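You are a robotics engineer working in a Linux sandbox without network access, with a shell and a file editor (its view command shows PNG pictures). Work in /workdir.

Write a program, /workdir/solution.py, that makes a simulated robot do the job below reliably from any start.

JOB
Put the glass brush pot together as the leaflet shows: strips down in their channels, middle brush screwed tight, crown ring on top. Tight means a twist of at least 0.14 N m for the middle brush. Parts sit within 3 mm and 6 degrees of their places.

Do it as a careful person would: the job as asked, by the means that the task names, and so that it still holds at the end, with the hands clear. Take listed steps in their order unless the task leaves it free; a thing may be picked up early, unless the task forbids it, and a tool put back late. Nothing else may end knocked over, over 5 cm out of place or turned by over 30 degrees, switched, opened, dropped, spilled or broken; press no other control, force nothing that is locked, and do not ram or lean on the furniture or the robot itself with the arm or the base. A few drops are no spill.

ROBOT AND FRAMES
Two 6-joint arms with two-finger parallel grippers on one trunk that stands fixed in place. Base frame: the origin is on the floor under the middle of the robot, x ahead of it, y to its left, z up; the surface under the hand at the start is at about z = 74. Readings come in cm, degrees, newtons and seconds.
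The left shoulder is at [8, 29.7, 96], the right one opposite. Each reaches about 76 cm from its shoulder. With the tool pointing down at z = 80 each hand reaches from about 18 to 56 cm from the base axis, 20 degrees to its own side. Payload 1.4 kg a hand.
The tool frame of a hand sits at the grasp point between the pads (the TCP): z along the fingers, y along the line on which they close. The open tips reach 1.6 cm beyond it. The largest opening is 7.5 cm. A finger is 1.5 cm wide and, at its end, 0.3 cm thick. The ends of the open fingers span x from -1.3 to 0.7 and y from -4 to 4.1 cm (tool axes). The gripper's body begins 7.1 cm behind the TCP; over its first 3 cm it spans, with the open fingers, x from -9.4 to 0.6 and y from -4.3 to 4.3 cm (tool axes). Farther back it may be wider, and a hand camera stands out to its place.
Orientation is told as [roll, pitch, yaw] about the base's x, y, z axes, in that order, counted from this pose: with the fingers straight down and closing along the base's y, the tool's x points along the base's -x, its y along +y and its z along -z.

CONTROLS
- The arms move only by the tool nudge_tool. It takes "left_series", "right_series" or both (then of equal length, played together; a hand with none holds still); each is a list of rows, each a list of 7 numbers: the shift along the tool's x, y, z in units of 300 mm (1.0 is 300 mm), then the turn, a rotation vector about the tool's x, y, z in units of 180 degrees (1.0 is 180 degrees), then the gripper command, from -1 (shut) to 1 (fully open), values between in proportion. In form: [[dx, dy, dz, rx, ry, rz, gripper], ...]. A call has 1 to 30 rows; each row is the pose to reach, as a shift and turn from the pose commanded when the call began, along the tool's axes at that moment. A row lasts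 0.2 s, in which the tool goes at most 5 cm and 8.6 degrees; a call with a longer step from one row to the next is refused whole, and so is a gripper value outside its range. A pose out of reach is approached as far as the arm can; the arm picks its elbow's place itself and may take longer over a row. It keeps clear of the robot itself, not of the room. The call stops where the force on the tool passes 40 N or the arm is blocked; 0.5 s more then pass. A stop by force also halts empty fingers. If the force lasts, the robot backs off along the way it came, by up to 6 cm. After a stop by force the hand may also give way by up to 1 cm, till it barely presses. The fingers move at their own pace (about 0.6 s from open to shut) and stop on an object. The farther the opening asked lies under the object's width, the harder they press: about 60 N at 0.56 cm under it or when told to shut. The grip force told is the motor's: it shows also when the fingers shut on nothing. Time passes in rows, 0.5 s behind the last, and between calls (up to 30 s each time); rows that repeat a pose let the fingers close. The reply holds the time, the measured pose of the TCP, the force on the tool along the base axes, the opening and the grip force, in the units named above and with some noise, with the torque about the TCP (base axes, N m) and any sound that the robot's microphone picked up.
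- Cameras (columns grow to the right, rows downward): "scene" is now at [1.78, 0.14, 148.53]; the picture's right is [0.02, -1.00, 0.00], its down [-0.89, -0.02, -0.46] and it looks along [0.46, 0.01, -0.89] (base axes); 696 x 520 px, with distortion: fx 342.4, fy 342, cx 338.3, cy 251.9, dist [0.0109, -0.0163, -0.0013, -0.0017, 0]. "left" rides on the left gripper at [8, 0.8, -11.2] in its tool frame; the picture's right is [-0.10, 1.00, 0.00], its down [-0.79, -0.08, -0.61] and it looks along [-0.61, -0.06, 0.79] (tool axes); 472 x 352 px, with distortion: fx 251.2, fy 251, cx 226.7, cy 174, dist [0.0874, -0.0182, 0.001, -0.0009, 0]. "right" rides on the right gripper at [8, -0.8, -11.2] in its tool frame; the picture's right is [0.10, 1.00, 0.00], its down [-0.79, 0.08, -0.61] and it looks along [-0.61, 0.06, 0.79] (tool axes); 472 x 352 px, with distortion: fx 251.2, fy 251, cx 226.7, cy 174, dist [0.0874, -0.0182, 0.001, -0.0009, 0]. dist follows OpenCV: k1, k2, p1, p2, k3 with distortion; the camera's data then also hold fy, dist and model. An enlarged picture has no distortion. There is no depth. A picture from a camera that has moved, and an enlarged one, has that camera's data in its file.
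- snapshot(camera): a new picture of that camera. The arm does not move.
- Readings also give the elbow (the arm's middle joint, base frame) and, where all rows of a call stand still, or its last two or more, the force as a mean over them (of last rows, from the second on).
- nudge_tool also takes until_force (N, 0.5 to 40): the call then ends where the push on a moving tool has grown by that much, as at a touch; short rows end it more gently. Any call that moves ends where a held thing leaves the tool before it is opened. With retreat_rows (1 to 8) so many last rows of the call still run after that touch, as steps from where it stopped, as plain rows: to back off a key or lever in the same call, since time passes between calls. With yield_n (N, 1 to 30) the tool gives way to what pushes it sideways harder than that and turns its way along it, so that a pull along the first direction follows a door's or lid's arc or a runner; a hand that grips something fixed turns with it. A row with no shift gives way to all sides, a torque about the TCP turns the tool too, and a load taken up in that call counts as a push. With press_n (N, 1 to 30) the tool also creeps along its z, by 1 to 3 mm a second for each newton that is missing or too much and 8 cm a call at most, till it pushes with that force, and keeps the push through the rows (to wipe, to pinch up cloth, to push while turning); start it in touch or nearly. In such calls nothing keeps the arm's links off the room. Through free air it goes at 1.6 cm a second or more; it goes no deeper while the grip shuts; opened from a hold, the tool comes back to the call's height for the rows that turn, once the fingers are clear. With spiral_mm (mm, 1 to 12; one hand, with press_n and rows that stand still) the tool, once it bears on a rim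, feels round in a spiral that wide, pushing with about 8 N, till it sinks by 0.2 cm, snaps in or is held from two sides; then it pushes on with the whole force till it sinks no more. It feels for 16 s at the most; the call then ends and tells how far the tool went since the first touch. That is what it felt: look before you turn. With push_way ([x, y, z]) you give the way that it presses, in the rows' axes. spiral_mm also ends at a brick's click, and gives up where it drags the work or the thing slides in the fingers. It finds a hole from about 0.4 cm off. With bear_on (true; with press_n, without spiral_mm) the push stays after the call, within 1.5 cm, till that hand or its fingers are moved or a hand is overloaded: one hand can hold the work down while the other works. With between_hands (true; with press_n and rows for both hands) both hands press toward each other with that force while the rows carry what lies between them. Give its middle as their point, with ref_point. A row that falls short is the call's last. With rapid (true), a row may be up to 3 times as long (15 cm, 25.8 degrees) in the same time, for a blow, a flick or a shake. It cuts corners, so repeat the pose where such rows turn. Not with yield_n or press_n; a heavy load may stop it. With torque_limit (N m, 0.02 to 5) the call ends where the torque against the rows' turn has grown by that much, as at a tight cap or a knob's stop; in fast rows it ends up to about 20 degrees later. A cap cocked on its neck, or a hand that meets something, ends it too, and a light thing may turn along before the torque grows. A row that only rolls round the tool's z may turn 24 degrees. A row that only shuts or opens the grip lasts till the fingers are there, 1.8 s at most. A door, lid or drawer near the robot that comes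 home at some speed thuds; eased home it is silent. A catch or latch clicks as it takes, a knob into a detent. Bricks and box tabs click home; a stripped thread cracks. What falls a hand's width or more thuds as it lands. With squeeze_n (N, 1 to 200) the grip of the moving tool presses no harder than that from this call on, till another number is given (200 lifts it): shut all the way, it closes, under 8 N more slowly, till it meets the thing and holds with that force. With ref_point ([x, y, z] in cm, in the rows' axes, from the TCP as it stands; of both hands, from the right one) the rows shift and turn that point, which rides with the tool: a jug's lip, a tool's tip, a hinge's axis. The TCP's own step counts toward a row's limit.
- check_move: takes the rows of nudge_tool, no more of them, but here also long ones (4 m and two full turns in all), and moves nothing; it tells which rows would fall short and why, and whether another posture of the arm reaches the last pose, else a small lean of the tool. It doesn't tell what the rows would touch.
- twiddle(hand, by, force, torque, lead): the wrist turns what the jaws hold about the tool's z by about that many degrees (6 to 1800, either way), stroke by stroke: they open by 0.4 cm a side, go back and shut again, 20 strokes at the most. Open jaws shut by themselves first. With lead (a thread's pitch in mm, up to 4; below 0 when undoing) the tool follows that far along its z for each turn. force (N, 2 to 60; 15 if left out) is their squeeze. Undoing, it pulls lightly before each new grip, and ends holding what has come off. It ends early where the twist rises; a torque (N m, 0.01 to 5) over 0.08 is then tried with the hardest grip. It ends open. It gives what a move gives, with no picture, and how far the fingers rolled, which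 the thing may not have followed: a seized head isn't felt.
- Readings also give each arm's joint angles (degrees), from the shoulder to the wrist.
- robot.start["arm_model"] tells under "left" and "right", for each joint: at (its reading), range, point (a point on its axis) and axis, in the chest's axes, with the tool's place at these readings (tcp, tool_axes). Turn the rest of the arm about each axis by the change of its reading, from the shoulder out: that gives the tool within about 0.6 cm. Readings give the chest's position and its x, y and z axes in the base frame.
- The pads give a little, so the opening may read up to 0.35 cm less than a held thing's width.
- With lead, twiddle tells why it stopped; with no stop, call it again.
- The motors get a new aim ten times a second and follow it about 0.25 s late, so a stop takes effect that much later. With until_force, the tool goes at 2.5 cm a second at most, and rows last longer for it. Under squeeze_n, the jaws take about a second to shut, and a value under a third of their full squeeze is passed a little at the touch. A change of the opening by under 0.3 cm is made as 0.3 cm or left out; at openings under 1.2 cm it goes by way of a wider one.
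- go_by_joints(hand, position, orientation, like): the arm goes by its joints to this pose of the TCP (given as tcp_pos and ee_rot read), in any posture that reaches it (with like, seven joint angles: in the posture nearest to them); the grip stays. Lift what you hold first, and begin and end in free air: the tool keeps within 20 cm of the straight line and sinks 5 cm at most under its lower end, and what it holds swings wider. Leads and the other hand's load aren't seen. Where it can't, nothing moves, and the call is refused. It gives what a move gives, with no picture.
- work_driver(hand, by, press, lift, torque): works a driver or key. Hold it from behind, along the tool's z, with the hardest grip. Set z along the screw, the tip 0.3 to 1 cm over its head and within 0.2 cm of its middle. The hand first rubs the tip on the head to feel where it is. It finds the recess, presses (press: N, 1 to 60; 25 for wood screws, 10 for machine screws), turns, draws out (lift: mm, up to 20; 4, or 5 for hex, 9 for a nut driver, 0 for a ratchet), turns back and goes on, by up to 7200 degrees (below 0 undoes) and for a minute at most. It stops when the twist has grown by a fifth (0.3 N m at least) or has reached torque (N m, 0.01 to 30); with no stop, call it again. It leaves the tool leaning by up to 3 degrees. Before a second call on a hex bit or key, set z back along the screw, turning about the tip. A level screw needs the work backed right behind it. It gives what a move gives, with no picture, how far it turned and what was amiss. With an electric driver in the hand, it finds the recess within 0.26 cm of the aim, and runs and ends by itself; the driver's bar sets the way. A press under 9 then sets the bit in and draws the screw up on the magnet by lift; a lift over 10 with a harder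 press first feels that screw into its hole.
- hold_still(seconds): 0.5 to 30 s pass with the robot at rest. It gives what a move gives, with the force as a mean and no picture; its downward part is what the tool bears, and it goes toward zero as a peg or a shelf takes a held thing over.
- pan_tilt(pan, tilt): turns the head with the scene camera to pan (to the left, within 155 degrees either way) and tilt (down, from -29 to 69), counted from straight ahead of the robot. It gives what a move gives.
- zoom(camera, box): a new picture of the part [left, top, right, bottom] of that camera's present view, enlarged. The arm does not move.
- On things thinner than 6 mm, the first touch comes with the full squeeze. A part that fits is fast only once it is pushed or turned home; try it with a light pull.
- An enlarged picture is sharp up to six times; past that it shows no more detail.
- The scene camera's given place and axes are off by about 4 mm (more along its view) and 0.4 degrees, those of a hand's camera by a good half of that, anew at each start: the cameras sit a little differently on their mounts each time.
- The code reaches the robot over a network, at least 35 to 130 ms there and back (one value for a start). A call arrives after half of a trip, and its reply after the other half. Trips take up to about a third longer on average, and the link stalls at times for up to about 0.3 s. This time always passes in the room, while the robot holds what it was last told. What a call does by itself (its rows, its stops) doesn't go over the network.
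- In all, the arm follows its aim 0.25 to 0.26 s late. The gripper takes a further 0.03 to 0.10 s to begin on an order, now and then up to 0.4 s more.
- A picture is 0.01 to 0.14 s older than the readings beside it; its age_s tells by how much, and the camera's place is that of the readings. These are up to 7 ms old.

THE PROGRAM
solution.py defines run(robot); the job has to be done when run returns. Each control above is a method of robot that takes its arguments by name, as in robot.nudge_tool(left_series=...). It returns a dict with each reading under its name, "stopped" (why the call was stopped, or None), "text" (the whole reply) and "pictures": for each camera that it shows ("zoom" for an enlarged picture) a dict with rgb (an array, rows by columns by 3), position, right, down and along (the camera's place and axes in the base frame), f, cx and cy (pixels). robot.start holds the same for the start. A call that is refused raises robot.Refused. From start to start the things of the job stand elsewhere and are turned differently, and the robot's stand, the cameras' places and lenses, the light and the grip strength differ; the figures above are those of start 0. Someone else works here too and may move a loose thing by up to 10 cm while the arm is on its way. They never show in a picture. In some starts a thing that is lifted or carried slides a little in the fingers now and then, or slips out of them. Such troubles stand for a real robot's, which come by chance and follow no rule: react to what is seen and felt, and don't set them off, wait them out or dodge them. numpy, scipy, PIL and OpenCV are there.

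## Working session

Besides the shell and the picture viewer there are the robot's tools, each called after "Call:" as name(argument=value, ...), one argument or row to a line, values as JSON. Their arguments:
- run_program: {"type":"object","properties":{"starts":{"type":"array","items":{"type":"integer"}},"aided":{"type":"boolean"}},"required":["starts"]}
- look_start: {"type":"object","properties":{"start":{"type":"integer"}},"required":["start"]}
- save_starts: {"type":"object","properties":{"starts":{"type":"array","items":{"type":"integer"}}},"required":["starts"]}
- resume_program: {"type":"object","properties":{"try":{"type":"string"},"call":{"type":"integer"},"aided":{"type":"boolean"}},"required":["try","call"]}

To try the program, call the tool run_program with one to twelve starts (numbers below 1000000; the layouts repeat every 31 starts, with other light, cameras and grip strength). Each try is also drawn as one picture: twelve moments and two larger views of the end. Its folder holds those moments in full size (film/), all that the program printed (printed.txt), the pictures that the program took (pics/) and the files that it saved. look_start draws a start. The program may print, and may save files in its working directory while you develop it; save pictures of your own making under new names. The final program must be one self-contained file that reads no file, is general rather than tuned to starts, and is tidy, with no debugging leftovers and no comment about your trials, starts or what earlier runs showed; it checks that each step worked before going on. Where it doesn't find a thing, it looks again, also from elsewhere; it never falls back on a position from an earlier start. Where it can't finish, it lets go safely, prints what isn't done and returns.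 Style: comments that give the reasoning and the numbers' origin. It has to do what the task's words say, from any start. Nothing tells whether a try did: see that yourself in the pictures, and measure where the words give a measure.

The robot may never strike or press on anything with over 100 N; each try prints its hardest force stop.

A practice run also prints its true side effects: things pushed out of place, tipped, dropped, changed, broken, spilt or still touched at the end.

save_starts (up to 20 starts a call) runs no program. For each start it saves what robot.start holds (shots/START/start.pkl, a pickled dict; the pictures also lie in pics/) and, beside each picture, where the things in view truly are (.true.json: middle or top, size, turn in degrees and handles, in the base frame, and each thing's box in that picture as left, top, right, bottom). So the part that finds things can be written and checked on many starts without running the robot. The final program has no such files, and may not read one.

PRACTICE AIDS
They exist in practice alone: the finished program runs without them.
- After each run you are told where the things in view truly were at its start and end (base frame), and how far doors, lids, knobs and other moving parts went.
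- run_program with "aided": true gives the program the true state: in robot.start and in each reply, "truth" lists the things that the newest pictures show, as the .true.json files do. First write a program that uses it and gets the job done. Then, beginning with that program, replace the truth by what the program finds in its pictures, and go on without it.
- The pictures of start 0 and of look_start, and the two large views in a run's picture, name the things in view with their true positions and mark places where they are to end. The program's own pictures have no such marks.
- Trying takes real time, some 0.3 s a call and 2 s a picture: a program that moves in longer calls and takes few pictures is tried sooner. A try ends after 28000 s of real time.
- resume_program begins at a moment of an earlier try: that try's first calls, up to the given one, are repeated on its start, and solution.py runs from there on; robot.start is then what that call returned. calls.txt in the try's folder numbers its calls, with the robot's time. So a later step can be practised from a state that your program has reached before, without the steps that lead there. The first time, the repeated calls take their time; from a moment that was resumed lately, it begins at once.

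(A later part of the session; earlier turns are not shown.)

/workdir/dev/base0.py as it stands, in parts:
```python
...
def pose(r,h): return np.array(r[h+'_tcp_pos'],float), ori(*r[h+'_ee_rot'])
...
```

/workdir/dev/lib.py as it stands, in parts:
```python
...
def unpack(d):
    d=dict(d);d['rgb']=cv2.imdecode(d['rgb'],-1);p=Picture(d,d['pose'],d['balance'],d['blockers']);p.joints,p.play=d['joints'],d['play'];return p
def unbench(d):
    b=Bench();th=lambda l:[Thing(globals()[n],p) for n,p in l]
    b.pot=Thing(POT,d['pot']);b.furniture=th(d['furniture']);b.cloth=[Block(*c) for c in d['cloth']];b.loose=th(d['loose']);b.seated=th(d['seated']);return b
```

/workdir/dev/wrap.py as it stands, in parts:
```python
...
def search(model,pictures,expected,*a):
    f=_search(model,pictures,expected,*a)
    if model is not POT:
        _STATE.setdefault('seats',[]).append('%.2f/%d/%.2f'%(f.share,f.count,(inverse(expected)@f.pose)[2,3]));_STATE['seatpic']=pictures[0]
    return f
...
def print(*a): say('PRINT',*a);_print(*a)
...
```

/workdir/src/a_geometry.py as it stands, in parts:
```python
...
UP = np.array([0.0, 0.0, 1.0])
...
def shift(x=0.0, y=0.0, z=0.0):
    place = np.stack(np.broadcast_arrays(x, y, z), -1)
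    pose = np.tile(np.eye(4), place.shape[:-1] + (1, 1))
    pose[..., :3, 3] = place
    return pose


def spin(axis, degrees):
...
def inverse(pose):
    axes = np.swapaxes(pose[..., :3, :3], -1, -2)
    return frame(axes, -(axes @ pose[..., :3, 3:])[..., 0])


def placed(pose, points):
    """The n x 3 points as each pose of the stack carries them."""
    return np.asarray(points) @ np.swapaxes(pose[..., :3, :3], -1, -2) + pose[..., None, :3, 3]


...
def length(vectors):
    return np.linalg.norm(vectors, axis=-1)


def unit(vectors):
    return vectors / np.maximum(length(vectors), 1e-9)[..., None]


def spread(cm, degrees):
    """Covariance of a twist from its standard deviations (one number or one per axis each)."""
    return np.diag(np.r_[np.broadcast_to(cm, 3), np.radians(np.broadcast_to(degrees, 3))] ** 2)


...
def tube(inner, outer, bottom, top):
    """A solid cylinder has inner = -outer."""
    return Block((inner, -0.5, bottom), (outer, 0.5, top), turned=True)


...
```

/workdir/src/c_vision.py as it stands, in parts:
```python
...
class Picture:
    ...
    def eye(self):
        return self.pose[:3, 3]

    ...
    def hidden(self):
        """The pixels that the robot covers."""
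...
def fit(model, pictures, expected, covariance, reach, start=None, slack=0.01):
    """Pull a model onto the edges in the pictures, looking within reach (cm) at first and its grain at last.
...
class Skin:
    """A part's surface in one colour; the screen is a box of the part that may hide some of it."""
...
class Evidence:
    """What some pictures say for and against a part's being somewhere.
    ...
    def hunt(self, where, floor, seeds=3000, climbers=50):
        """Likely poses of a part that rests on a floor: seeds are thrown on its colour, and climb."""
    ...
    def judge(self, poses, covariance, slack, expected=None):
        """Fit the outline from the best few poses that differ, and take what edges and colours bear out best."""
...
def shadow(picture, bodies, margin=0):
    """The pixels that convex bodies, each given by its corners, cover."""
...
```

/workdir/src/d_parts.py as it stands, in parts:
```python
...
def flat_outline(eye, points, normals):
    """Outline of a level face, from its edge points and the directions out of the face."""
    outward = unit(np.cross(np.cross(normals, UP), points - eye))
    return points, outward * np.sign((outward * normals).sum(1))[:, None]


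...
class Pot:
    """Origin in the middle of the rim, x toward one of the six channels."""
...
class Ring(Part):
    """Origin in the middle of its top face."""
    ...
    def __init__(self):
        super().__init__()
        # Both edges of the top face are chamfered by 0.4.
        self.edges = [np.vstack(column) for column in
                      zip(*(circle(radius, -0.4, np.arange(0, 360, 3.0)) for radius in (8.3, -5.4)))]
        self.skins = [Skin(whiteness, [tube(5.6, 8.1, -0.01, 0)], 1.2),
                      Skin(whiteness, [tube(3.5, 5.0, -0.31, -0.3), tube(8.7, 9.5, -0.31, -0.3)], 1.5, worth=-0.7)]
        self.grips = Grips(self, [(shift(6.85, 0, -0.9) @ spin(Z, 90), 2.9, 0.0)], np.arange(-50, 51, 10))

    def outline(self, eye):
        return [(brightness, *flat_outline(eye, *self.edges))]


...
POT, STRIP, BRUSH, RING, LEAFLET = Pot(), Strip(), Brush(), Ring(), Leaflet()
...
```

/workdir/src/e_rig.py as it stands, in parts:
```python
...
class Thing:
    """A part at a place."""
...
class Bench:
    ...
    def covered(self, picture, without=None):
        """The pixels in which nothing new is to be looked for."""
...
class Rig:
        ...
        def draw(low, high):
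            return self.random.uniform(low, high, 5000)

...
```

View /workdir/view/a.png

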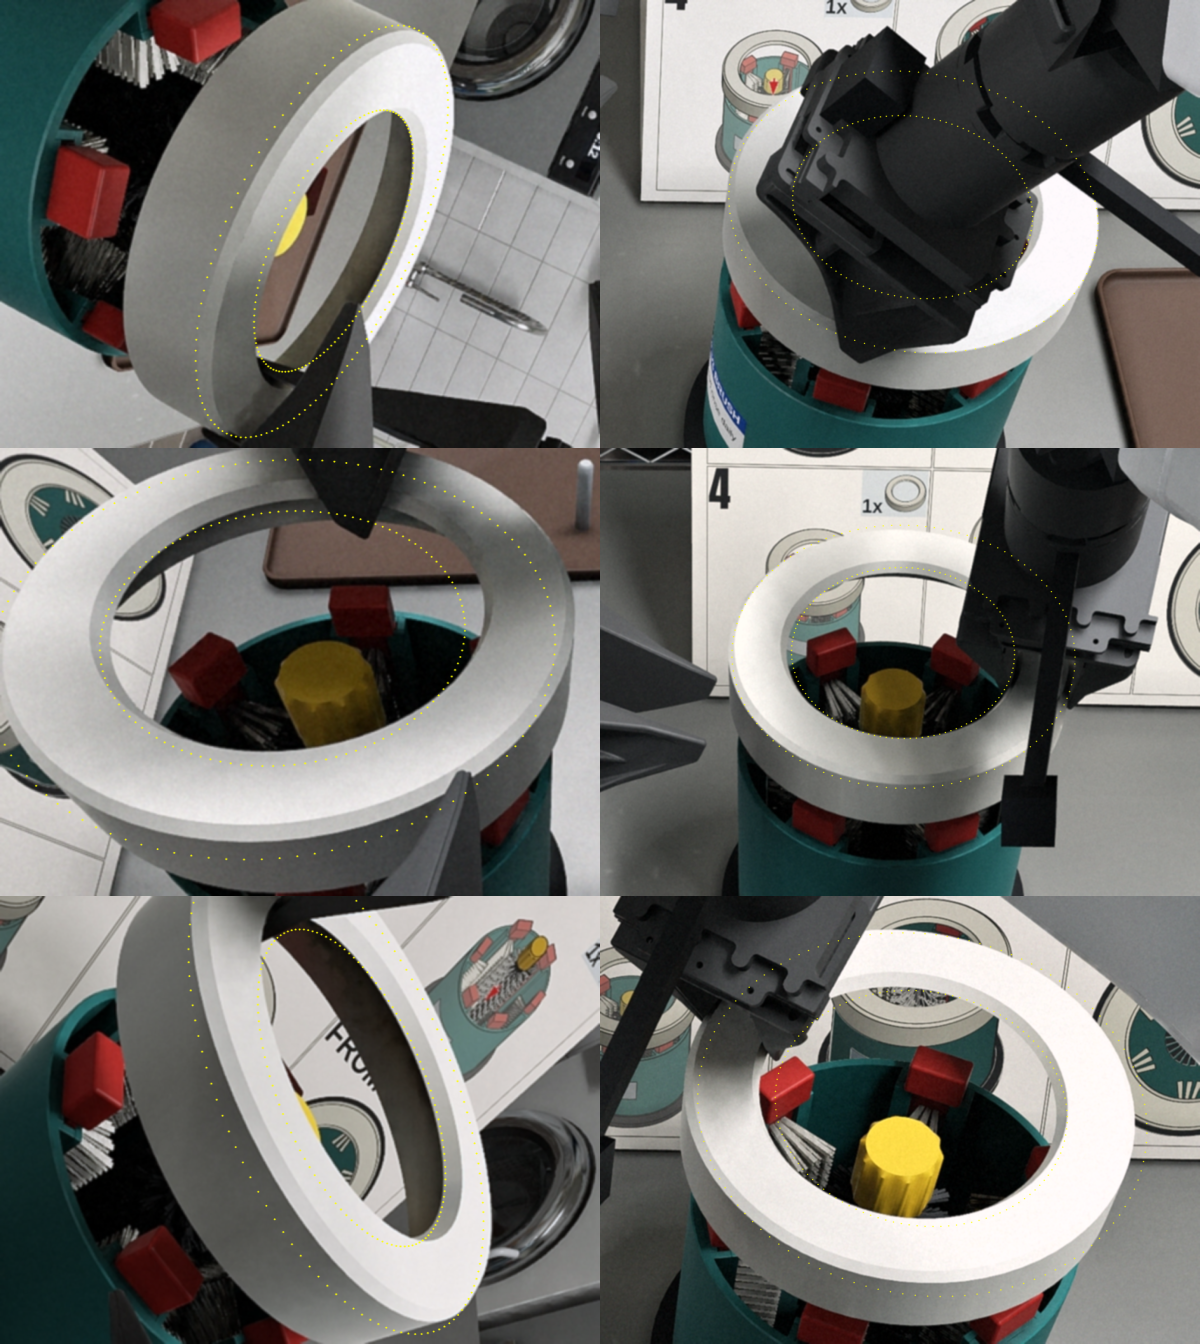

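```bash
cd /workdir; cat > dev/t_ring.py <<'EOF'
from dev.lib import *
import os
def revolved(eye, corners, creases=()):
    out=[]
    around=spin(Z,np.arange(0,360,3.0))[:,:3,0]
    for k,((r,z),a,b) in enumerate(corners):
        points=around*r+z*UP
        na,nb=(around*n[0]+n[1]*UP for n in(a,b))
        fa,fb=(((eye-points)*n).sum(1)>0 for n in(na,nb))
        on=fa!=fb
        o=unit(np.cross(np.cross(around,UP),points-eye))
        s=np.sign((o*(na+nb)).sum(1))
        if k in creases: s=np.where(fa&fb,np.sign((o*around).sum(1)),s);on|=fa&fb
        out.append((points[on],(o*s[:,None])[on]))
    return [np.vstack(c) for c in zip(*out)]
C=[((8.3,-3.1),(0,-1),(1,0)),((8.3,-.4),(1,0),(1,1)),((7.9,0),(1,1),(0,1)),((5.8,0),(0,1),(-1,1)),((5.4,-.4),(-1,1),(0,-1))]
old=Ring.outline
VAR={'old':old,'sil':lambda s,e:[(brightness,*revolved(e,C))],'sil+':lambda s,e:[(brightness,*revolved(e,C,(1,)))]}
if __name__=='__main__':
  res={k:[] for k in VAR}
  for r in sorted(os.listdir('runs')):
    if r[:3] not in('016','017','018'): continue
    for e in log(r):
        if e['kind']!='recognise' or e['part']!='RING': continue
        if e['covariance'][0,0]>1.5 and len(e['pictures'])>1: continue
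        pics=[unpack(p) for p in e['pictures']];T={t['name']:t for t in e['truth']}
        if len(pics)>1:
            for p in pics: p.lowest=Pot.RIM
        line=f"{r}:{e['n']} {len(pics)}"
        for k,f in VAR.items():
            Ring.outline=f
            ev=Evidence(RING,pics,[p.hidden() for p in pics]);poses=[e['expected']]+ev.around(e['expected'],e['covariance'])[:3]
            F=ev.judge(poses,e['covariance'],0.01 if len(pics)>1 else .3,e['expected'])
            c=placed(F.pose,[RING.middle])[0]
            if 'crown ring' in T and 'brush pot' in T:
                c[:2]+=np.array(T['brush pot']['centre'][:2])-e['bench']['pot'][:2,3];err=c-T['crown ring']['centre']
            else: err=np.full(3,np.nan)
            res[k].append((len(pics),F.share,*err));line+=f' | {k} {F.share:.2f} {F.count:3.0f} {err}'
        print(line,flush=True)
  for k,v in res.items():
    v=np.array(v)
    for n in(1,2):
        w=v[v[:,0]==n];print(k,n,'share',np.percentile(w[:,1],[0,10,50]),'err',np.nanpercentile(length(w[:,2:4]),[50,90,100]),'z',np.nanpercentile(w[:,4],[10,50,90]))
EOF
./py dev/t_ring.py
```

```text
016_start14:660 1 | old 0.62 119 [-0.1  -0.13  0.36] | sil 0.62 116 [-0.08 -0.16  0.35] | sil+ 0.65 136 [-0.09 -0.15  0.36]
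016_start14:675 2 | old 0.44  92 [ 0.01 -0.08  0.23] | sil 0.54 116 [-0.04 -0.05  0.22] | sil+ 0.52 151 [-0.04 -0.05  0.25]
016_start14:679 2 | old 0.44  97 [0.02 0.01 0.23] | sil 0.57 129 [0.01 0.03 0.2 ] | sil+ 0.53 163 [0.   0.04 0.22]
016_start14:683 2 | old 0.43  89 [ 0.01 -0.05  0.22] | sil 0.65  82 [ 0.06 -0.11  0.09] | sil+ 0.51 105 [ 0.06 -0.08  0.16]
016_start7:483 1 | old 0.59 115 [ 0.04 -0.15  0.34] | sil 0.66 125 [ 0.04 -0.18  0.33] | sil+ 0.66 139 [ 0.04 -0.17  0.34]
016_start7:504 2 | old 0.40  87 [0.08 0.01 0.29] | sil 0.53 121 [ 0.07 -0.02  0.24] | sil+ 0.47 143 [ 0.06 -0.01  0.28]
016_start7:512 2 | old 0.46  92 [0.04 0.   0.22] | sil 0.60 122 [0.03 0.   0.19] | sil+ 0.50 138 [0.02 0.01 0.2 ]
016_start7:516 2 | old 0.43  78 [ 0.07 -0.    0.22] | sil 0.61  73 [ 0.14 -0.08  0.07] | sil+ 0.46  85 [ 0.1  -0.02  0.18]
017_start0:495 1 | old 0.58 110 [ 0.12 -0.01  0.35] | sil 0.65 120 [ 0.13 -0.05  0.35] | sil+ 0.68 139 [ 0.12 -0.05  0.34]
017_start0:509 2 | old 0.48 143 [-0.08  0.03  0.05] | sil 0.50 156 [-0.08  0.03  0.05] | sil+ 0.54 208 [-0.11  0.03  0.07]
017_start0:512 2 | old 0.45 140 [-0.09  0.09  0.08] | sil 0.53 171 [-0.11  0.09  0.12] | sil+ 0.49 197 [-0.1   0.09  0.09]
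017_start0:518 2 | old 0.61 185 [ 0.17  0.08 -0.12] | sil 0.70 161 [ 0.07  0.1  -0.08] | sil+ 0.64 194 [ 0.18  0.08 -0.13]
017_start16:512 1 | old 0.55 127 [-0.11  0.09  0.3 ] | sil 0.57 119 [-0.08  0.05  0.35] | sil+ 0.52 128 [-0.07  0.04  0.31]
017_start16:524 2 | old 0.34 113 [ 0.03 -0.08 -0.07] | sil 0.48 160 [-0.03 -0.05 -0.02] | sil+ 0.41 159 [-0.01 -0.03 -0.02]
017_start16:528 2 | old 0.35 115 [ 0.04 -0.13  0.01] | sil 0.46 152 [ 0.03 -0.09  0.03] | sil+ 0.41 162 [ 0.05 -0.1   0.01]
017_start16:533 2 | old 0.35 110 [ 0.07 -0.05 -0.19] | sil 0.59 167 [-0.05  0.06 -0.05] | sil+ 0.44 161 [-0.04  0.08 -0.03]
017_start6:488 1 | old 0.59 116 [-0.03 -0.12  0.25] | sil 0.57 108 [-0.02 -0.14  0.24] | sil+ 0.59 125 [-0.02 -0.14  0.25]
017_start6:500 2 | old 0.51 129 [ 0.08 -0.    0.12] | sil 0.56 152 [0.04 0.01 0.09] | sil+ 0.52 182 [0.04 0.01 0.1 ]
017_start6:505 2 | old 0.51 140 [ 0.06  0.05 -0.  ] | sil 0.56 155 [ 0.03  0.05 -0.04] | sil+ 0.53 188 [ 0.03  0.05 -0.03]
017_start6:512 2 | old 0.54 136 [0.04 0.05 0.01] | sil 0.50  90 [ 0.04 -0.08 -0.07] | sil+ 0.54 135 [0.05 0.01 0.01]
018_start1:595 1 | old 0.61 118 [0.16 0.05 0.33] | sil 0.61 114 [0.18 0.02 0.33] | sil+ 0.62 129 [0.17 0.03 0.33]
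018_start1:608 2 | old 0.38 102 [ 0.2   0.06 -0.11] | sil 0.59 157 [ 0.2   0.04 -0.14] | sil+ 0.46 169 [ 0.19  0.06 -0.12]
018_start1:608 2 | old 0.23  61 [ 0.22 -0.06 -0.22] | sil 0.60 161 [ 0.2   0.05 -0.14] | sil+ 0.48 176 [ 0.2   0.06 -0.13]
018_start1:623 2 | old 0.44 101 [ 0.14 -0.06 -0.02] | sil 0.53 133 [ 0.17 -0.11 -0.11] | sil+ 0.50 159 [ 0.12 -0.05 -0.06]
018_start1:628 2 | old 0.48 103 [ 0.13 -0.08  0.02] | sil 0.46 108 [ 0.14 -0.06 -0.02] | sil+ 0.54 160 [ 0.1  -0.04  0.01]
018_start1:634 2 | old 0.40  83 [-0.23  0.    0.08] | sil 0.53 113 [-0.05  0.07  0.11] | sil+ 0.55 159 [-0.03  0.05  0.03]
018_start10:471 1 | old 0.62 121 [ 0.13 -0.14  0.21] | sil 0.65 123 [ 0.11 -0.18  0.21] | sil+ 0.68 144 [ 0.12 -0.16  0.21]
018_start10:483 2 | old 0.29 106 [ 0.07  0.   -0.28] | sil 0.32 117 [ 0.21 -0.01 -0.44] | sil+ 0.29 129 [ 0.15  0.01 -0.37]
018_start10:483 2 | old 0.25  91 [ 0.26 -0.01 -0.36] | sil 0.31 115 [ 0.41 -0.05 -0.51] | sil+ 0.27 119 [ 0.37 -0.06 -0.49]
018_start10:496 2 | old 0.41 142 [-0.02 -0.05  0.03] | sil 0.46 161 [ 0.17 -0.08 -0.17] | sil+ 0.38 173 [ 0.19 -0.09 -0.18]
018_start10:499 2 | old 0.44 155 [ 0.04 -0.07 -0.05] | sil 0.45 160 [ 0.15 -0.08 -0.19] | sil+ 0.42 184 [ 0.18 -0.1  -0.21]
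018_start10:504 2 | old 0.51 171 [ 0.06 -0.12 -0.07] | sil 0.58 146 [ 0.15 -0.18 -0.22] | sil+ 0.48 165 [ 0.2  -0.19 -0.25]
018_start11:482 1 | old 0.62 122 [ 0.01 -0.26  0.38] | sil 0.59 112 [ 0.02 -0.25  0.4 ] | sil+ 0.65 136 [ 0.03 -0.27  0.38]
018_start11:495 2 | old 0.39  93 [-0.03  0.04  0.2 ] | sil 0.53 127 [-0.07  0.03  0.11] | sil+ 0.50 154 [-0.04  0.02  0.07]
018_start11:498 2 | old 0.40  93 [-0.01 -0.02  0.18] | sil 0.53 132 [-0.04 -0.01  0.14] | sil+ 0.56 177 [-0.03 -0.02  0.11]
018_start11:503 2 | old 0.48 101 [-0.04 -0.09 -0.02] | sil 0.57  76 [-0.08 -0.13 -0.12] | sil+ 0.49 102 [-0.04 -0.12 -0.09]
018_start12:547 1 | old 0.51 113 [-0.37 -0.47  0.11] | sil 0.56 113 [-0.32 -0.49  0.17] | sil+ 0.51 124 [-0.32 -0.54  0.13]
018_start12:561 2 | old 0.29 112 [-0.18 -0.2   0.19] | sil 0.32 122 [-0.17 -0.17  0.19] | sil+ 0.30 139 [-0.18 -0.19  0.19]
018_start12:561 2 | old 0.32 123 [-0.17 -0.2   0.19] | sil 0.34 128 [-0.17 -0.17  0.19] | sil+ 0.31 137 [-0.01 -0.2   0.06]
018_start12:574 2 | old 0.23  77 [ 0.19 -0.23  0.27] | sil 0.31 110 [ 0.1  -0.22  0.33] | sil+ 0.28 119 [ 0.07 -0.21  0.36]
018_start12:574 2 | old 0.14  46 [ 0.33 -0.68  0.56] | sil 0.08  25 [ 2.24 -0.53 -0.91] | sil+ 0.10  38 [ 2.14 -0.51 -0.85]
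018_start12:588 2 | old 0.39 131 [-0.16 -0.03  0.14] | sil 0.50 173 [-0.1  -0.1   0.12] | sil+ 0.43 178 [-0.1  -0.1   0.11]
018_start12:593 2 | old 0.42 141 [-0.18  0.05  0.19] | sil 0.51 173 [-0.15 -0.01  0.18] | sil+ 0.43 176 [-0.15 -0.01  0.19]
018_start12:599 2 | old 0.43 140 [-0.19  0.01  0.32] | sil 0.54 185 [-0.13 -0.04  0.27] | sil+ 0.45 183 [-0.13 -0.05  0.27]
018_start13:566 1 | old 0.19  36 [ 2.04 -0.37 -0.02] | sil 0.24  44 [ 1.68 -0.4  -0.01] | sil+ 0.23  46 [ 1.67 -0.43 -0.01]
018_start13:576 1 | old 0.60 117 [-0.08 -0.12  0.29] | sil 0.55 102 [-0.07 -0.12  0.29] | sil+ 0.61 126 [-0.06 -0.13  0.29]
018_start13:588 2 | old 0.11  47 [-0.15 -0.53 -0.17] | sil 0.42 170 [-0.13 -0.03  0.05] | sil+ 0.40 201 [-0.1  -0.03  0.04]
018_start13:588 2 | old 0.09  40 [-0.14 -0.56 -0.24] | sil 0.43 175 [-0.12 -0.04  0.04] | sil+ 0.40 201 [-0.09 -0.04  0.04]
018_start13:603 2 | old 0.24  73 [-0.18  0.17  0.29] | sil 0.41 131 [-0.02  0.11  0.14] | sil+ 0.35 140 [-0.01  0.06  0.13]
018_start13:603 2 | old 0.25  75 [-0.17  0.17  0.3 ] | sil 0.41 128 [-0.02  0.11  0.14] | sil+ 0.36 141 [-0.    0.05  0.12]
018_start13:617 2 | old 0.37 106 [-0.1   0.03  0.34] | sil 0.43 132 [-0.03  0.06  0.12] | sil+ 0.40 151 [-0.02  0.07  0.14]
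018_start13:621 2 | old 0.41 119 [-0.05  0.    0.15] | sil 0.40 123 [ 0.01  0.   -0.01] | sil+ 0.38 144 [ 0.01  0.   -0.  ]
018_start13:626 2 | old 0.49 129 [ 0.03 -0.16 -0.14] | sil 0.62 126 [ 0.01 -0.15 -0.14] | sil+ 0.52 144 [ 0.02 -0.15 -0.14]
018_start2:596 1 | old 0.60 134 [ 0.25 -0.29  0.33] | sil 0.57 114 [ 0.17 -0.32  0.37] | sil+ 0.58 143 [ 0.26 -0.28  0.32]
018_start2:608 2 | old 0.37 127 [-0.14  0.19  0.09] | sil 0.51 179 [-0.06  0.13  0.07] | sil+ 0.41 172 [-0.05  0.12  0.07]
018_start2:614 2 | old 0.36 119 [-0.07  0.11  0.02] | sil 0.49 172 [-0.07  0.12  0.01] | sil+ 0.42 179 [-0.07  0.12  0.01]
018_start2:621 2 | old 0.44 152 [-0.07  0.12  0.07] | sil 0.59 157 [-0.09  0.12  0.11] | sil+ 0.51 178 [-0.08  0.11  0.11]
018_start3:453 1 | old 0.61 120 [-0.14  0.01  0.2 ] | sil 0.62 118 [-0.12 -0.02  0.21] | sil+ 0.64 138 [-0.13 -0.01  0.2 ]
018_start3:468 1 | old 0.67 128 [-0.19 -0.33  0.25] | sil 0.79 147 [-0.18 -0.3   0.24] | sil+ 0.66 135 [-0.13 -0.22  0.18]
018_start3:480 2 | old 0.37  84 [ 0.18 -0.09  0.01] | sil 0.46 113 [-0.02 -0.08  0.11] | sil+ 0.45 148 [-0.06 -0.08  0.16]
018_start3:483 2 | old 0.39 101 [-0.02 -0.13  0.25] | sil 0.54 146 [-0.06 -0.12  0.23] | sil+ 0.49 174 [-0.06 -0.1   0.25]
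018_start3:489 2 | old 0.43 111 [-0.   -0.07  0.18] | sil 0.51  89 [ 0.03 -0.12  0.12] | sil+ 0.50 139 [ 0.   -0.08  0.16]
018_start4:502 1 | old 0.46  91 [-0.11 -0.25  0.33] | sil 0.59 113 [-0.17 -0.21  0.28] | sil+ 0.65 136 [-0.18 -0.22  0.26]
018_start4:513 2 | old 0.28  62 [-0.1   0.11  0.13] | sil 0.58 133 [-0.03  0.13 -0.05] | sil+ 0.54 163 [-0.01  0.11 -0.07]
018_start4:518 3 | old 0.40 153 [0.03 0.09 0.02] | sil 0.56 217 [ 0.03  0.07 -0.03] | sil+ 0.48 239 [ 0.03  0.09 -0.02]
018_start4:521 2 | old 0.46 103 [0.05 0.04 0.09] | sil 0.54 124 [0.05 0.   0.02] | sil+ 0.50 152 [0.06 0.03 0.05]
018_start4:528 2 | old 0.53 116 [ 0.05  0.07 -0.  ] | sil 0.63  93 [ 0.04 -0.07 -0.14] | sil+ 0.49 108 [ 0.05 -0.09 -0.15]
018_start5:426 1 | old 0.49  96 [-0.23 -0.45  0.51] | sil 0.58 110 [-0.14 -0.42  0.48] | sil+ 0.68 144 [-0.16 -0.44  0.46]
018_start5:437 2 | old 0.44 110 [ 0.07 -0.05 -0.05] | sil 0.57 147 [ 0.1   0.   -0.08] | sil+ 0.51 170 [ 0.11  0.02 -0.07]
018_start5:441 2 | old 0.50 122 [ 0.02 -0.08  0.  ] | sil 0.56 132 [ 0.05 -0.03 -0.02] | sil+ 0.45 139 [ 0.07 -0.01  0.02]
018_start5:446 2 | old 0.49 115 [ 0.03 -0.05 -0.1 ] | sil 0.62 122 [ 0.04 -0.04 -0.13] | sil+ 0.49 131 [ 0.04 -0.05 -0.12]
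018_start9:503 1 | old 0.62 124 [-0.26 -0.47  0.42] | sil 0.62 119 [-0.24 -0.48  0.41] | sil+ 0.64 139 [-0.24 -0.48  0.42]
018_start9:515 2 | old 0.38 114 [ 0.12  0.14 -0.02] | sil 0.46 143 [ 0.1   0.14 -0.02] | sil+ 0.41 159 [ 0.11  0.12 -0.02]
018_start9:521 2 | old 0.42 128 [ 0.13  0.1  -0.04] | sil 0.46 146 [ 0.08  0.13 -0.04] | sil+ 0.40 156 [ 0.07  0.12 -0.05]
018_start9:527 2 | old 0.38 116 [ 0.15  0.08 -0.12] | sil 0.52 122 [ 0.14  0.09 -0.1 ] | sil+ 0.44 138 [ 0.14  0.08 -0.1 ]
old 1 share [0.19 0.48 0.6 ] err [0.19 0.56 2.07] z [0.17 0.33 0.39]
old 2 share [0.09 0.24 0.41] err [0.13 0.26 0.76] z [-0.15  0.05  0.28]
sil 1 share [0.24 0.55 0.59] err [0.21 0.56 1.72] z [0.19 0.33 0.41]
sil 2 share [0.08 0.38 0.53] err [0.13 0.22 2.3 ] z [-0.15  0.03  0.2 ]
sil+ 1 share [0.23 0.51 0.64] err [0.2  0.57 1.72] z [0.16 0.31 0.39]
sil+ 2 share [0.1  0.33 0.46] err [0.11 0.21 2.2 ] z [-0.16  0.03  0.21]
```

```bash
cd /workdir; cat > dev/t_ring2.py <<'EOF'
from dev.t_ring import *
data=[]
Ring.outline=VAR['sil']
for r in sorted(os.listdir('runs')):
    if r[:3] not in('016','017','018'): continue
    seen=set()
    for e in log(r):
        if e['kind']!='recognise' or e['part']!='RING' or e['n'] in seen: continue
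        seen.add(e['n'])
        for p in [unpack(p) for p in e['pictures']]:
            if len(e['pictures'])>1: p.lowest=Pot.RIM
            F=fit(RING,[p],e['expected'],spread(.5,3),0.5)
            if F.share>.4: data.append((p,F.pose))
print(len(data))
data=data[::2]
def score(C,grain=.09):
    Ring.outline=lambda s,e:[(brightness,*revolved(e,C))];Ring.grain=grain
    return np.mean([fit(RING,[p],q,spread(.3,2),0.15).share for p,q in data])
C=[[list(c[0]),c[1],c[2]] for c in C]
best=score(C);print(best)
for step in(.1,.05):
  for it in range(2):
    for k,j in((0,0),(0,1),(1,1),(2,0),(3,0),(4,0),(4,1)):
        for s in(step,-step):
            while True:
                C[k][0][j]+=s;v=score(C)
                if v>best+.001: best=v
                else: C[k][0][j]-=s;break
    print(step,best,[np.round(c[0],2) for c in C],flush=True)
EOF
time ./py dev/t_ring2.py
```

```text
120
0.6237014891487754
0.1 0.7475673683989367 [array([ 8.2, -3.1]), array([ 8.3, -0.4]), array([8.1, 0. ]), array([5.7, 0. ]), array([ 5.4, -0.4])]
0.1 0.7724215194389753 [array([ 8.2, -3. ]), array([ 8.3, -0.4]), array([8.1, 0. ]), array([5.6, 0. ]), array([ 5.4, -0.4])]
0.05 0.7794232114068936 [array([ 8.2, -3. ]), array([ 8.3 , -0.35]), array([8.05, 0.  ]), array([5.6, 0. ]), array([ 5.4, -0.4])]
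0.05 0.7794232114068936 [array([ 8.2, -3. ]), array([ 8.3 , -0.35]), array([8.05, 0.  ]), array([5.6, 0. ]), array([ 5.4, -0.4])]
real	1m26.732s
user	1m21.630s
sys	0m5.249s
```

```bash
cd /workdir; cat > dev/t_ring3.py <<'EOF'
from dev.t_ring import *
def mk(section):
    section=np.array(section);d=np.diff(section,axis=0);n=np.vstack([(0,-1),unit(d[:,::-1]*(1,-1)),(0,-1)])
    return [(tuple(p),a,b) for p,a,b in zip(section,n,n[1:])]
data=[]
Ring.outline=VAR['sil']
for r in sorted(os.listdir('runs')):
    if r[:3] not in('016','017','018'): continue
    seen=set()
    for e in log(r):
        if e['kind']!='recognise' or e['part']!='RING' or e['n'] in seen: continue
        seen.add(e['n'])
        for p in [unpack(p) for p in e['pictures']]:
            if len(e['pictures'])>1: p.lowest=Pot.RIM
            F=fit(RING,[p],e['expected'],spread(.5,3),0.5)
            if F.share>.4: data.append((p,F.pose))
data=data[1::2]
def score(C,grain=.09):
    Ring.outline=lambda s,e:[(brightness,*revolved(e,C))];Ring.grain=grain
    return np.mean([fit(RING,[p],q,spread(.3,2),0.15).share for p,q in data])
for s in ([(8.2,-3.0),(8.3,-.35),(8.05,0),(5.6,0),(5.4,-.4)],
          [(8.05,-3.1),(8.3,-2.85),(8.3,-.25),(8.05,0),(5.65,0),(5.4,-.25),(5.4,-.45)],
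          [(8.1,-3.1),(8.3,-2.9),(8.3,-.2),(8.1,0),(5.6,0),(5.4,-.2),(5.4,-.45)],
          [(8.1,-3.1),(8.3,-2.8),(8.3,-.3),(8.05,0),(5.65,0),(5.4,-.3),(5.4,-.45)],
          [(8.2,-3.05),(8.3,-.3),(8.05,0),(5.65,0),(5.4,-.3)],
          [(8.2,-3.05),(8.25,-.25),(8.0,0),(5.65,0),(5.4,-.25),(5.4,-.45)],
          [(8.0,-3.1),(8.25,-2.9),(8.25,-.25),(8.0,0),(5.65,0),(5.4,-.25),(5.4,-.45)],
          ): print(s,score(mk(s)),flush=True)
EOF
time ./py dev/t_ring3.py
```

```text
[(8.2, -3.0), (8.3, -0.35), (8.05, 0), (5.6, 0), (5.4, -0.4)] 0.7823991155526563
[(8.05, -3.1), (8.3, -2.85), (8.3, -0.25), (8.05, 0), (5.65, 0), (5.4, -0.25), (5.4, -0.45)] 0.6868899466566999
[(8.1, -3.1), (8.3, -2.9), (8.3, -0.2), (8.1, 0), (5.6, 0), (5.4, -0.2), (5.4, -0.45)] 0.6515223296241764
[(8.1, -3.1), (8.3, -2.8), (8.3, -0.3), (8.05, 0), (5.65, 0), (5.4, -0.3), (5.4, -0.45)] 0.7060085122087633
[(8.2, -3.05), (8.3, -0.3), (8.05, 0), (5.65, 0), (5.4, -0.3)] 0.6529192049386355
[(8.2, -3.05), (8.25, -0.25), (8.0, 0), (5.65, 0), (5.4, -0.25), (5.4, -0.45)] 0.7315006341891099
[(8.0, -3.1), (8.25, -2.9), (8.25, -0.25), (8.0, 0), (5.65, 0), (5.4, -0.25), (5.4, -0.45)] 0.7300912474472134
real	0m26.503s
user	0m19.867s
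sys	0m6.659s
```

```bash
cd /workdir; cat > /tmp/e.py <<'EOF'
from dev.ed import *
cut('d','''        # Both edges of the top face are chamfered by 0.4.''','''        self.skins = [Skin(whiteness, [tube(5.6''','''        # Its section as (radius, z): up the skirt, over the top with its two chamfers, and into the hole.
        section = np.array([(8.2, -3.0), (8.3, -0.35), (8.05, 0), (5.6, 0), (5.4, -0.4)])
        faces = np.vstack([(0, -1), unit(np.diff(section, axis=0)[:, ::-1] * (1, -1)), (0, -1)])
        self.edges = [placed(spin(Z, np.arange(0, 360, 3)), np.insert(rows, Y, 0, 1)).reshape(-1, 3)
                      for rows in (section, faces[:-1], faces[1:])]
''')
sub('d','''        return [(brightness, *flat_outline(eye, *self.edges))]
''','''        points, before, after = self.edges
        on = ((eye - points) * before).sum(1) * ((eye - points) * after).sum(1) < 0
        outward = unit(np.cross(np.cross(points, UP), points - eye))
        outward *= np.sign((outward * (before + after)).sum(1))[:, None]
        return [(brightness, points[on], outward[on])]
''')
EOF
./py /tmp/e.py; cat > dev/t_ring4.py <<'EOF'
from dev.lib import *
import os
for grain in(.09,.13):
  Ring.grain=grain;res=[];seats=[];loc=[]
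  for r in sorted(os.listdir('runs')):
    if r[:3] not in('016','017','018'): continue
    for e in log(r):
        if e.get('part')!='RING': continue
        T={t['name']:t for t in e['truth']}
        if e['kind']=='seats':
            p=unpack(e['pictures'][0]);p.lowest=Pot.RIM;seat=e['bench']['pot']@RING.seats[0]
            F=search(RING,[p],seat,RING.leeway,.5,15,.85*.7);m=inverse(seat)@F.pose
            seats.append(('crown ring' in T and abs(T['crown ring']['centre'][2]-87.7)<.2,round(F.share,2),int(F.count),*m[:3,3].round(2),round(np.degrees(np.arccos(m[2,2])),1)))
        if e['kind']=='locate' and e['pose'] is not None:
            loc.append(round(fit(RING,[unpack(p) for p in e['pictures']],e['pose'],spread(0.5,(5,5,15)),.5,None,.3).share,2))
        if e['kind']!='recognise': continue
        if e['covariance'][0,0]>1.5 and len(e['pictures'])>1: continue
        pics=[unpack(p) for p in e['pictures']]
        if len(pics)>1:
            for p in pics: p.lowest=Pot.RIM
        ev=Evidence(RING,pics,[p.hidden() for p in pics]);poses=[e['expected']]+ev.around(e['expected'],e['covariance'])[:3]
        F=ev.judge(poses,e['covariance'],0.01 if len(pics)>1 else .3,e['expected'])
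        c=placed(F.pose,[RING.middle])[0]
        c[:2]+=np.array(T['brush pot']['centre'][:2])-e['bench']['pot'][:2,3];err=c-T['crown ring']['centre']
        res.append((len(pics),F.share,*err))
        if F.share<.42 or length(err)>.35 and len(pics)>1: print(r,e['n'],len(pics),round(F.share,2),err)
  v=np.array(res);print('grain',grain)
  for n in(1,2):
        w=v[v[:,0]==n];print(n,'share',np.percentile(w[:,1],[0,10,50]),'err',np.nanpercentile(length(w[:,2:4]),[50,90,100]),'z',np.nanpercentile(w[:,4],[10,50,90]))
  print('locate',np.sort(loc))
  print('empty',np.sort([s[1] for s in seats if not s[0]]));print(np.array([s[1:] for s in seats if s[0]]))
EOF
time ./py dev/t_ring4.py
```

```text
017_start6 500 2 0.61 [0.16 0.36 0.25]
018_start10 483 2 0.41 [ 0.02  0.02 -0.35]
018_start10 483 2 0.41 [ 0.03  0.02 -0.36]
018_start10 499 2 0.42 [ 0.11 -0.12 -0.28]
018_start10 504 2 0.59 [ 0.2  -0.2  -0.34]
018_start12 561 2 0.37 [-0.26 -0.12  0.16]
018_start12 561 2 0.37 [-0.22 -0.16  0.11]
018_start12 574 2 0.3 [ 0.05 -0.18  0.27]
018_start12 574 2 0.11 [ 2.15 -0.52 -0.95]
018_start13 617 2 0.51 [0.09 0.31 0.21]
grain 0.09
1 share [0.86 0.9  0.96] err [0.21 0.53 0.8 ] z [0.16 0.29 0.38]
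2 share [0.11 0.42 0.56] err [0.16 0.28 2.21] z [-0.26 -0.03  0.18]
locate [0.04 0.11 0.12 0.12 0.13 0.13 0.15 0.15 0.15 0.16 0.16 0.17 0.17 0.19 0.19 0.2  0.2  0.21 0.24 0.24 0.24 0.24 0.25 0.26 0.3  0.3  0.32 0.37 0.39 0.43 0.43
 0.45 0.47 0.52]
empty [0.11 0.13 0.13 0.14 0.15 0.15 0.16 0.16 0.16 0.16 0.17 0.17 0.17 0.17 0.18 0.18 0.19 0.2  0.2  0.2  0.2  0.21 0.22 0.22]
[[  0.86 161.    -0.29   0.34   0.56   0.6 ]
 [  0.81 153.    -0.37   0.32   0.55   0.5 ]
 [  0.81 155.    -0.32  -0.13   0.49   0.7 ]
 [  0.88 165.    -0.51   0.33   0.6    0.4 ]
 [  0.78 148.    -0.27   0.11   0.33   1.1 ]
 [  0.86 162.    -0.33   0.52   0.57   0.4 ]
 [  0.76 145.    -0.27   0.23   0.45   0.7 ]
 [  0.76 143.    -0.3    0.2    0.47   0.6 ]
 [  0.81 152.    -0.52   0.25   0.44   0.4 ]
 [  0.75 141.    -0.29   0.26   0.52   0.6 ]
 [  0.8  149.    -0.41   0.21   0.59   0.5 ]
 [  0.8  151.    -0.46   0.17   0.57   0.5 ]
 [  0.72 138.    -0.3   -0.     0.31   1.  ]
 [  0.77 147.    -0.24   0.25   0.42   0.8 ]
 [  0.87 165.    -0.51   0.18   0.54   0.6 ]]
017_start6 500 2 0.63 [0.16 0.36 0.25]
018_start10 483 2 0.42 [ 0.13 -0.01 -0.49]
018_start10 483 2 0.44 [ 0.03  0.02 -0.36]
018_start10 504 2 0.61 [ 0.2  -0.2  -0.34]
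018_start12 561 2 0.41 [-0.22 -0.16  0.11]
018_start12 574 2 0.31 [ 0.04 -0.18  0.28]
018_start12 574 2 0.11 [ 2.13 -0.52 -0.95]
018_start13 617 2 0.59 [0.08 0.31 0.21]
grain 0.13
1 share [0.89 0.91 0.96] err [0.21 0.53 0.8 ] z [0.16 0.29 0.38]
2 share [0.11 0.45 0.6 ] err [0.16 0.28 2.19] z [-0.26 -0.03  0.18]
locate [0.09 0.12 0.13 0.14 0.15 0.15 0.17 0.18 0.18 0.18 0.18 0.19 0.19 0.21 0.22 0.22 0.23 0.25 0.25 0.26 0.27 0.28 0.29 0.3  0.32 0.35 0.37 0.42 0.45 0.45 0.46
 0.48 0.53 0.54]
empty [0.15 0.17 0.17 0.17 0.18 0.18 0.18 0.18 0.19 0.19 0.2  0.2  0.21 0.21 0.21 0.21 0.21 0.21 0.21 0.22 0.23 0.23 0.23 0.25]
[[  0.95 179.    -0.28   0.33   0.53   0.6 ]
 [  0.89 167.    -0.35   0.31   0.53   0.5 ]
 [  0.94 179.    -0.32  -0.13   0.48   0.7 ]
 [  0.93 174.    -0.49   0.31   0.57   0.4 ]
 [  0.93 177.    -0.29   0.11   0.35   1.  ]
 [  0.93 175.    -0.31   0.49   0.53   0.4 ]
 [  0.91 173.    -0.27   0.23   0.44   0.7 ]
 [  0.87 164.    -0.29   0.2    0.45   0.6 ]
 [  0.87 162.    -0.51   0.25   0.43   0.4 ]
 [  0.85 161.    -0.27   0.23   0.47   0.6 ]
 [  0.89 167.    -0.36   0.19   0.52   0.6 ]
 [  0.92 174.    -0.44   0.17   0.53   0.6 ]
 [  0.9  172.    -0.32  -0.     0.34   1.  ]
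 [  0.96 182.    -0.25   0.25   0.44   0.7 ]
 [  0.96 181.    -0.49   0.18   0.52   0.6 ]]
real	1m34.042s
user	1m33.097s
sys	0m1.818s
```

```bash
cd /workdir; cat > dev/t_ring5.py <<'EOF'
from dev.lib import *
for r in ('018_start1','018_start12','018_start5'):
  for e in log(r):
    if e.get('part')=='RING' and e['kind']=='locate':
        print([t for t in e['truth'] if t['name']=='crown ring'])
        pics=[unpack(p) for p in e['pictures']]
        F=fit(RING,pics,e['pose'],spread(0.5,(5,5,15)),.5,None,.3);print(F.share,F.counts,F.tried,[s[:3,3] for s in F.seen],[s[:3,3] for s in e['seen']])
        ims=[cv2.resize(draw(p,[(RING,s)],2),(600,448),interpolation=cv2.INTER_AREA) for p,s in zip(pics,F.seen)]
cv2.imwrite('view/a.png',np.hstack(ims)[...,::-1])
EOF
./py dev/t_ring5.py
```

```text
[{'name': 'crown ring', 'centre': [53.6, -44.6, 75.9], 'size': [16.6, 16.6, 3.1], 'yaw': -89.0, 'tilt': 0, 'foot_top_z': [74.4, 77.5]}]
0.43125 [ 70. 137.] 480.0 [array([ 53.06, -44.04,  77.51]), array([ 53.18, -44.13,  77.68])] [array([ 53.11, -44.09,  77.59]), array([ 53.24, -44.12,  77.75])]
[{'name': 'crown ring', 'centre': [57.7, -41.6, 75.9], 'size': [16.6, 16.6, 3.1], 'yaw': -40.0, 'tilt': 0, 'foot_top_z': [74.4, 77.5]}]
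0.1278825995807128 [ 1. 60.] 477.0 [array([ 57.8 , -41.77,  77.14]), array([ 57.62, -42.14,  77.23])] [array([ 57.73, -41.73,  77.38]), array([ 57.56, -42.14,  77.4 ])]
[{'name': 'crown ring', 'centre': [51.0, -45.3, 75.9], 'size': [16.6, 16.6, 3.1], 'yaw': 66.0, 'tilt': 0, 'foot_top_z': [74.4, 77.5]}]
0.19166666666666668 [36. 56.] 480.0 [array([ 50.6 , -45.83,  77.19]), array([ 51.18, -45.51,  76.99])] [array([ 50.48, -45.73,  77.56]), array([ 50.71, -45.97,  77.96])]
```

View /workdir/view/a.png

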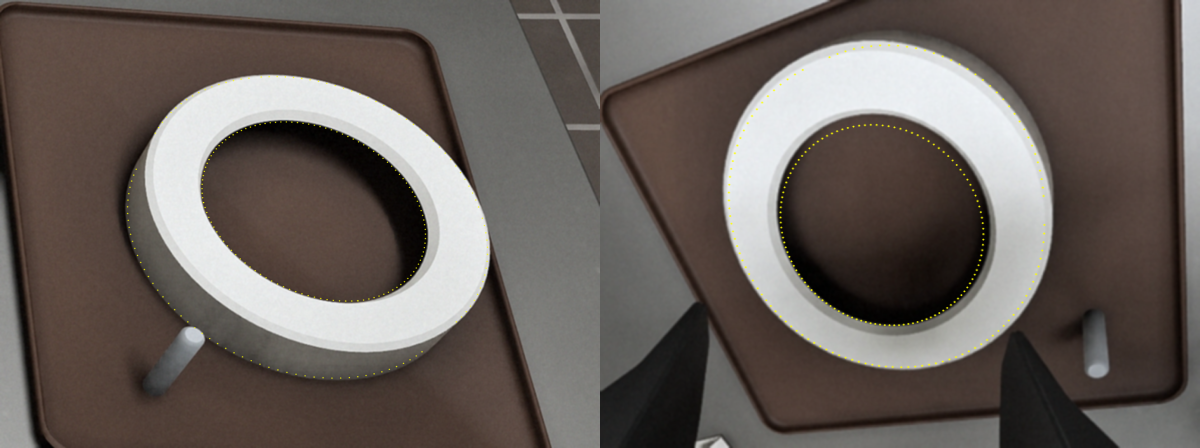

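```bash
cd /workdir; cat > dev/t_ring6.py <<'EOF'
from dev.lib import *
import os
def setsec(section):
    faces = np.vstack([(0, -1), unit(np.diff(section, axis=0)[:, ::-1] * (1, -1)), (0, -1)])
    RING.edges = [placed(spin(Z, np.arange(0, 360, 3)), np.insert(rows, Y, 0, 1)).reshape(-1, 3) for rows in (section, faces[:-1], faces[1:])]
seats=[];two=[];one=[]
for r in sorted(os.listdir('runs')):
    if r[:3] not in('016','017','018'): continue
    seen=set()
    for e in log(r):
        if e.get('part')!='RING' or e['kind'] not in('seats','recognise') or e['n'] in seen: continue
        seen.add(e['n']);T={t['name']:t for t in e['truth']}
        pics=[unpack(p) for p in e['pictures']]
        if 'crown ring' not in T: continue
        c=np.array(T['crown ring']['centre']);c[:2]-=np.array(T['brush pot']['centre'][:2])-e['bench']['pot'][:2,3];c[2]+=1.55
        if e['kind']=='seats':
            if abs(c[2]-89.25)<.2: seats.append((pics,shift(*c)))
        elif len(pics)==1: one.append((pics,e['pose'],c))
        else:
            for p in pics: p.lowest=Pot.RIM
            q=e['expected'].copy();q[:3,3]=c;two.append((pics,q))
two=two[::3];one=one[::2]
def score(sec,show=False):
    setsec(sec)
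    A=[fit(RING,p,q,spread(.3,1),0.3) for p,q in seats];B=[fit(RING,p,q,spread(.3,2),0.3) for p,q in two];C=[fit(RING,p,q,spread(.3,2),0.3) for p,q,c in one]
    ea=np.array([f.pose[:3,3]-q[:3,3] for f,(p,q) in zip(A,seats)]);eb=np.array([f.pose[:3,3]-q[:3,3] for f,(p,q) in zip(B,two)]);ec=np.array([f.pose[:3,3]-c for f,(p,q,c) in zip(C,one)])
    s=[np.mean([f.share for f in F]) for F in(A,B,C)]
    if show: print('shares',np.round(s,2),'seat bias',ea.mean(0),'two',eb.mean(0),np.median(length(eb)),'one',ec.mean(0))
    return s[0]+2*s[1]+s[2]-length(ea.mean(0))-length(eb.mean(0))
sec=np.array([(8.3,-3.1),(8.3,-.4),(7.9,0),(5.8,0),(5.4,-.4)]);print(score(sec,1))
sec=np.array([(8.2, -3.0), (8.3, -0.35), (8.05, 0), (5.6, 0), (5.4, -0.4)])*1.008;best=score(sec,1);print(best)
moves=[np.eye(10)[k].reshape(5,2) for k in(0,1,2,3,4,6,8,9)]+[sec/16,np.tile([0,1.],(5,1))]
for step in(.1,.05,.05,.025):
    for m in moves:
        for s in(step,-step):
            while True:
                v=score(sec+s*m)
                if v>best+.002: best=v;sec=sec+s*m
                else: break
    print(step,best,sec.round(2).tolist(),flush=True);score(sec,1)
EOF
time ./py dev/t_ring6.py
```

```text
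shares [0.67 0.53 0.63] seat bias [-0.07  0.02  0.18] two [-0.01  0.01  0.04] 0.15967798984126652 one [-0.1  -0.19  0.27]
2.1113320134399007
shares [0.86 0.67 0.95] seat bias [-0.12  0.03  0.1 ] two [-0.01 -0.   -0.05] 0.17050835765158107 one [-0.07 -0.19  0.17]
2.936208976433339
0.1 2.936208976433339 [[8.27, -3.02], [8.37, -0.35], [8.11, 0.0], [5.64, 0.0], [5.44, -0.4]]
shares [0.86 0.67 0.95] seat bias [-0.12  0.03  0.1 ] two [-0.01 -0.   -0.05] 0.17050835765158107 one [-0.07 -0.19  0.17]
0.05 3.262905075975012 [[8.27, -3.07], [8.37, -0.35], [8.11, 0.0], [5.69, 0.0], [5.49, -0.45]]
shares [0.91 0.72 0.96] seat bias [-0.    0.01 -0.02] two [-0.    0.   -0.02] 0.14956353575726578 one [-0.02 -0.26  0.13]
0.05 3.262905075975012 [[8.27, -3.07], [8.37, -0.35], [8.11, 0.0], [5.69, 0.0], [5.49, -0.45]]
shares [0.91 0.72 0.96] seat bias [-0.    0.01 -0.02] two [-0.    0.   -0.02] 0.14956353575726578 one [-0.02 -0.26  0.13]
0.025 3.322663928213879 [[8.27, -3.07], [8.34, -0.33], [8.09, 0.0], [5.69, 0.0], [5.49, -0.45]]
shares [0.95 0.72 0.97] seat bias [-0.01  0.01 -0.  ] two [-0.    0.   -0.02] 0.15262441610351785 one [-0.02 -0.25  0.14]
real	1m58.748s
user	1m53.027s
sys	0m5.860s
```

```bash
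cd /workdir; cat > /tmp/e.py <<'EOF'
from dev.ed import *
sub('d','[(8.2, -3.0), (8.3, -0.35), (8.05, 0), (5.6, 0), (5.4, -0.4)]','[(8.27, -3.07), (8.34, -0.33), (8.09, 0), (5.69, 0), (5.49, -0.45)]')
sub('dev/t_ring4.py',"for grain in(.09,.13):","for grain in(.09,):")
sub('dev/t_ring4.py',"loc.append(round(fit(RING,[unpack(p) for p in e['pictures']],e['pose'],spread(0.5,(5,5,15)),.5,None,.3).share,2))","""pics=[unpack(p) for p in e['pictures']];b=unbench(e['bench']);ev=Evidence(RING,pics,[b.covered(p) for p in pics]);poses=ev.hunt(shadow(pics[0],[Thing(RING,e['rough']).corners]),RING.floor);loc.append(round(ev.judge(poses,spread(0.5,(5,5,15)),.3).share,2))""")
sub('dev/t_ring4.py',"F.share<.42","F.share<.5")
EOF
./py /tmp/e.py; time ./py dev/t_ring4.py
```

```text
018_start10 483 2 0.47 [ 0.13 -0.06 -0.45]
018_start10 483 2 0.47 [ 0.14 -0.07 -0.46]
018_start10 499 2 0.62 [ 0.19 -0.09 -0.28]
018_start10 504 2 0.69 [ 0.21 -0.13 -0.29]
018_start12 561 2 0.45 [-0.19 -0.12  0.16]
018_start12 561 2 0.44 [-0.19 -0.12  0.15]
018_start12 574 2 0.22 [-0.14 -0.35  0.68]
018_start13 566 1 0.36 [ 1.1  -0.48 -0.07]
grain 0.09
1 share [0.36 0.92 0.97] err [0.26 0.59 1.2 ] z [0.04 0.19 0.27]
2 share [0.22 0.54 0.72] err [0.07 0.17 0.38] z [-0.19 -0.02  0.17]
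locate [0.74 0.75 0.78 0.8  0.8  0.81 0.81 0.82 0.82 0.84 0.86 0.86 0.86 0.86 0.86 0.87 0.88 0.88 0.88 0.88 0.88 0.89 0.89 0.89 0.9  0.9  0.91 0.92 0.92 0.92 0.92
 0.93 0.93 0.97]
empty [0.13 0.14 0.14 0.14 0.14 0.15 0.15 0.15 0.15 0.16 0.16 0.16 0.16 0.17 0.17 0.17 0.18 0.19 0.19 0.19 0.19 0.2  0.2  0.21]
[[  0.98 185.     0.12   0.03  -0.05   0.4 ]
 [  0.93 173.     0.04   0.06   0.02   0.3 ]
 [  0.96 182.     0.05  -0.05  -0.04   0.5 ]
 [  0.98 183.    -0.03  -0.01   0.     0.2 ]
 [  0.99 188.     0.07   0.15  -0.12   0.7 ]
 [  0.97 182.    -0.01   0.06  -0.05   0.3 ]
 [  0.96 181.     0.04  -0.02  -0.05   0.4 ]
 [  0.91 170.     0.1   -0.04  -0.05   0.3 ]
 [  0.95 176.    -0.1    0.01  -0.03   0.2 ]
 [  0.9  170.     0.01  -0.15  -0.1    0.5 ]
 [  0.92 172.     0.16  -0.04  -0.07   0.4 ]
 [  0.98 184.     0.01   0.09  -0.03   0.3 ]
 [  0.94 180.    -0.02   0.03  -0.09   0.5 ]
 [  0.99 188.     0.08   0.07  -0.03   0.4 ]
 [  1.   188.    -0.07   0.05  -0.     0.3 ]]
real	1m44.193s
user	1m42.506s
sys	0m6.411s
```

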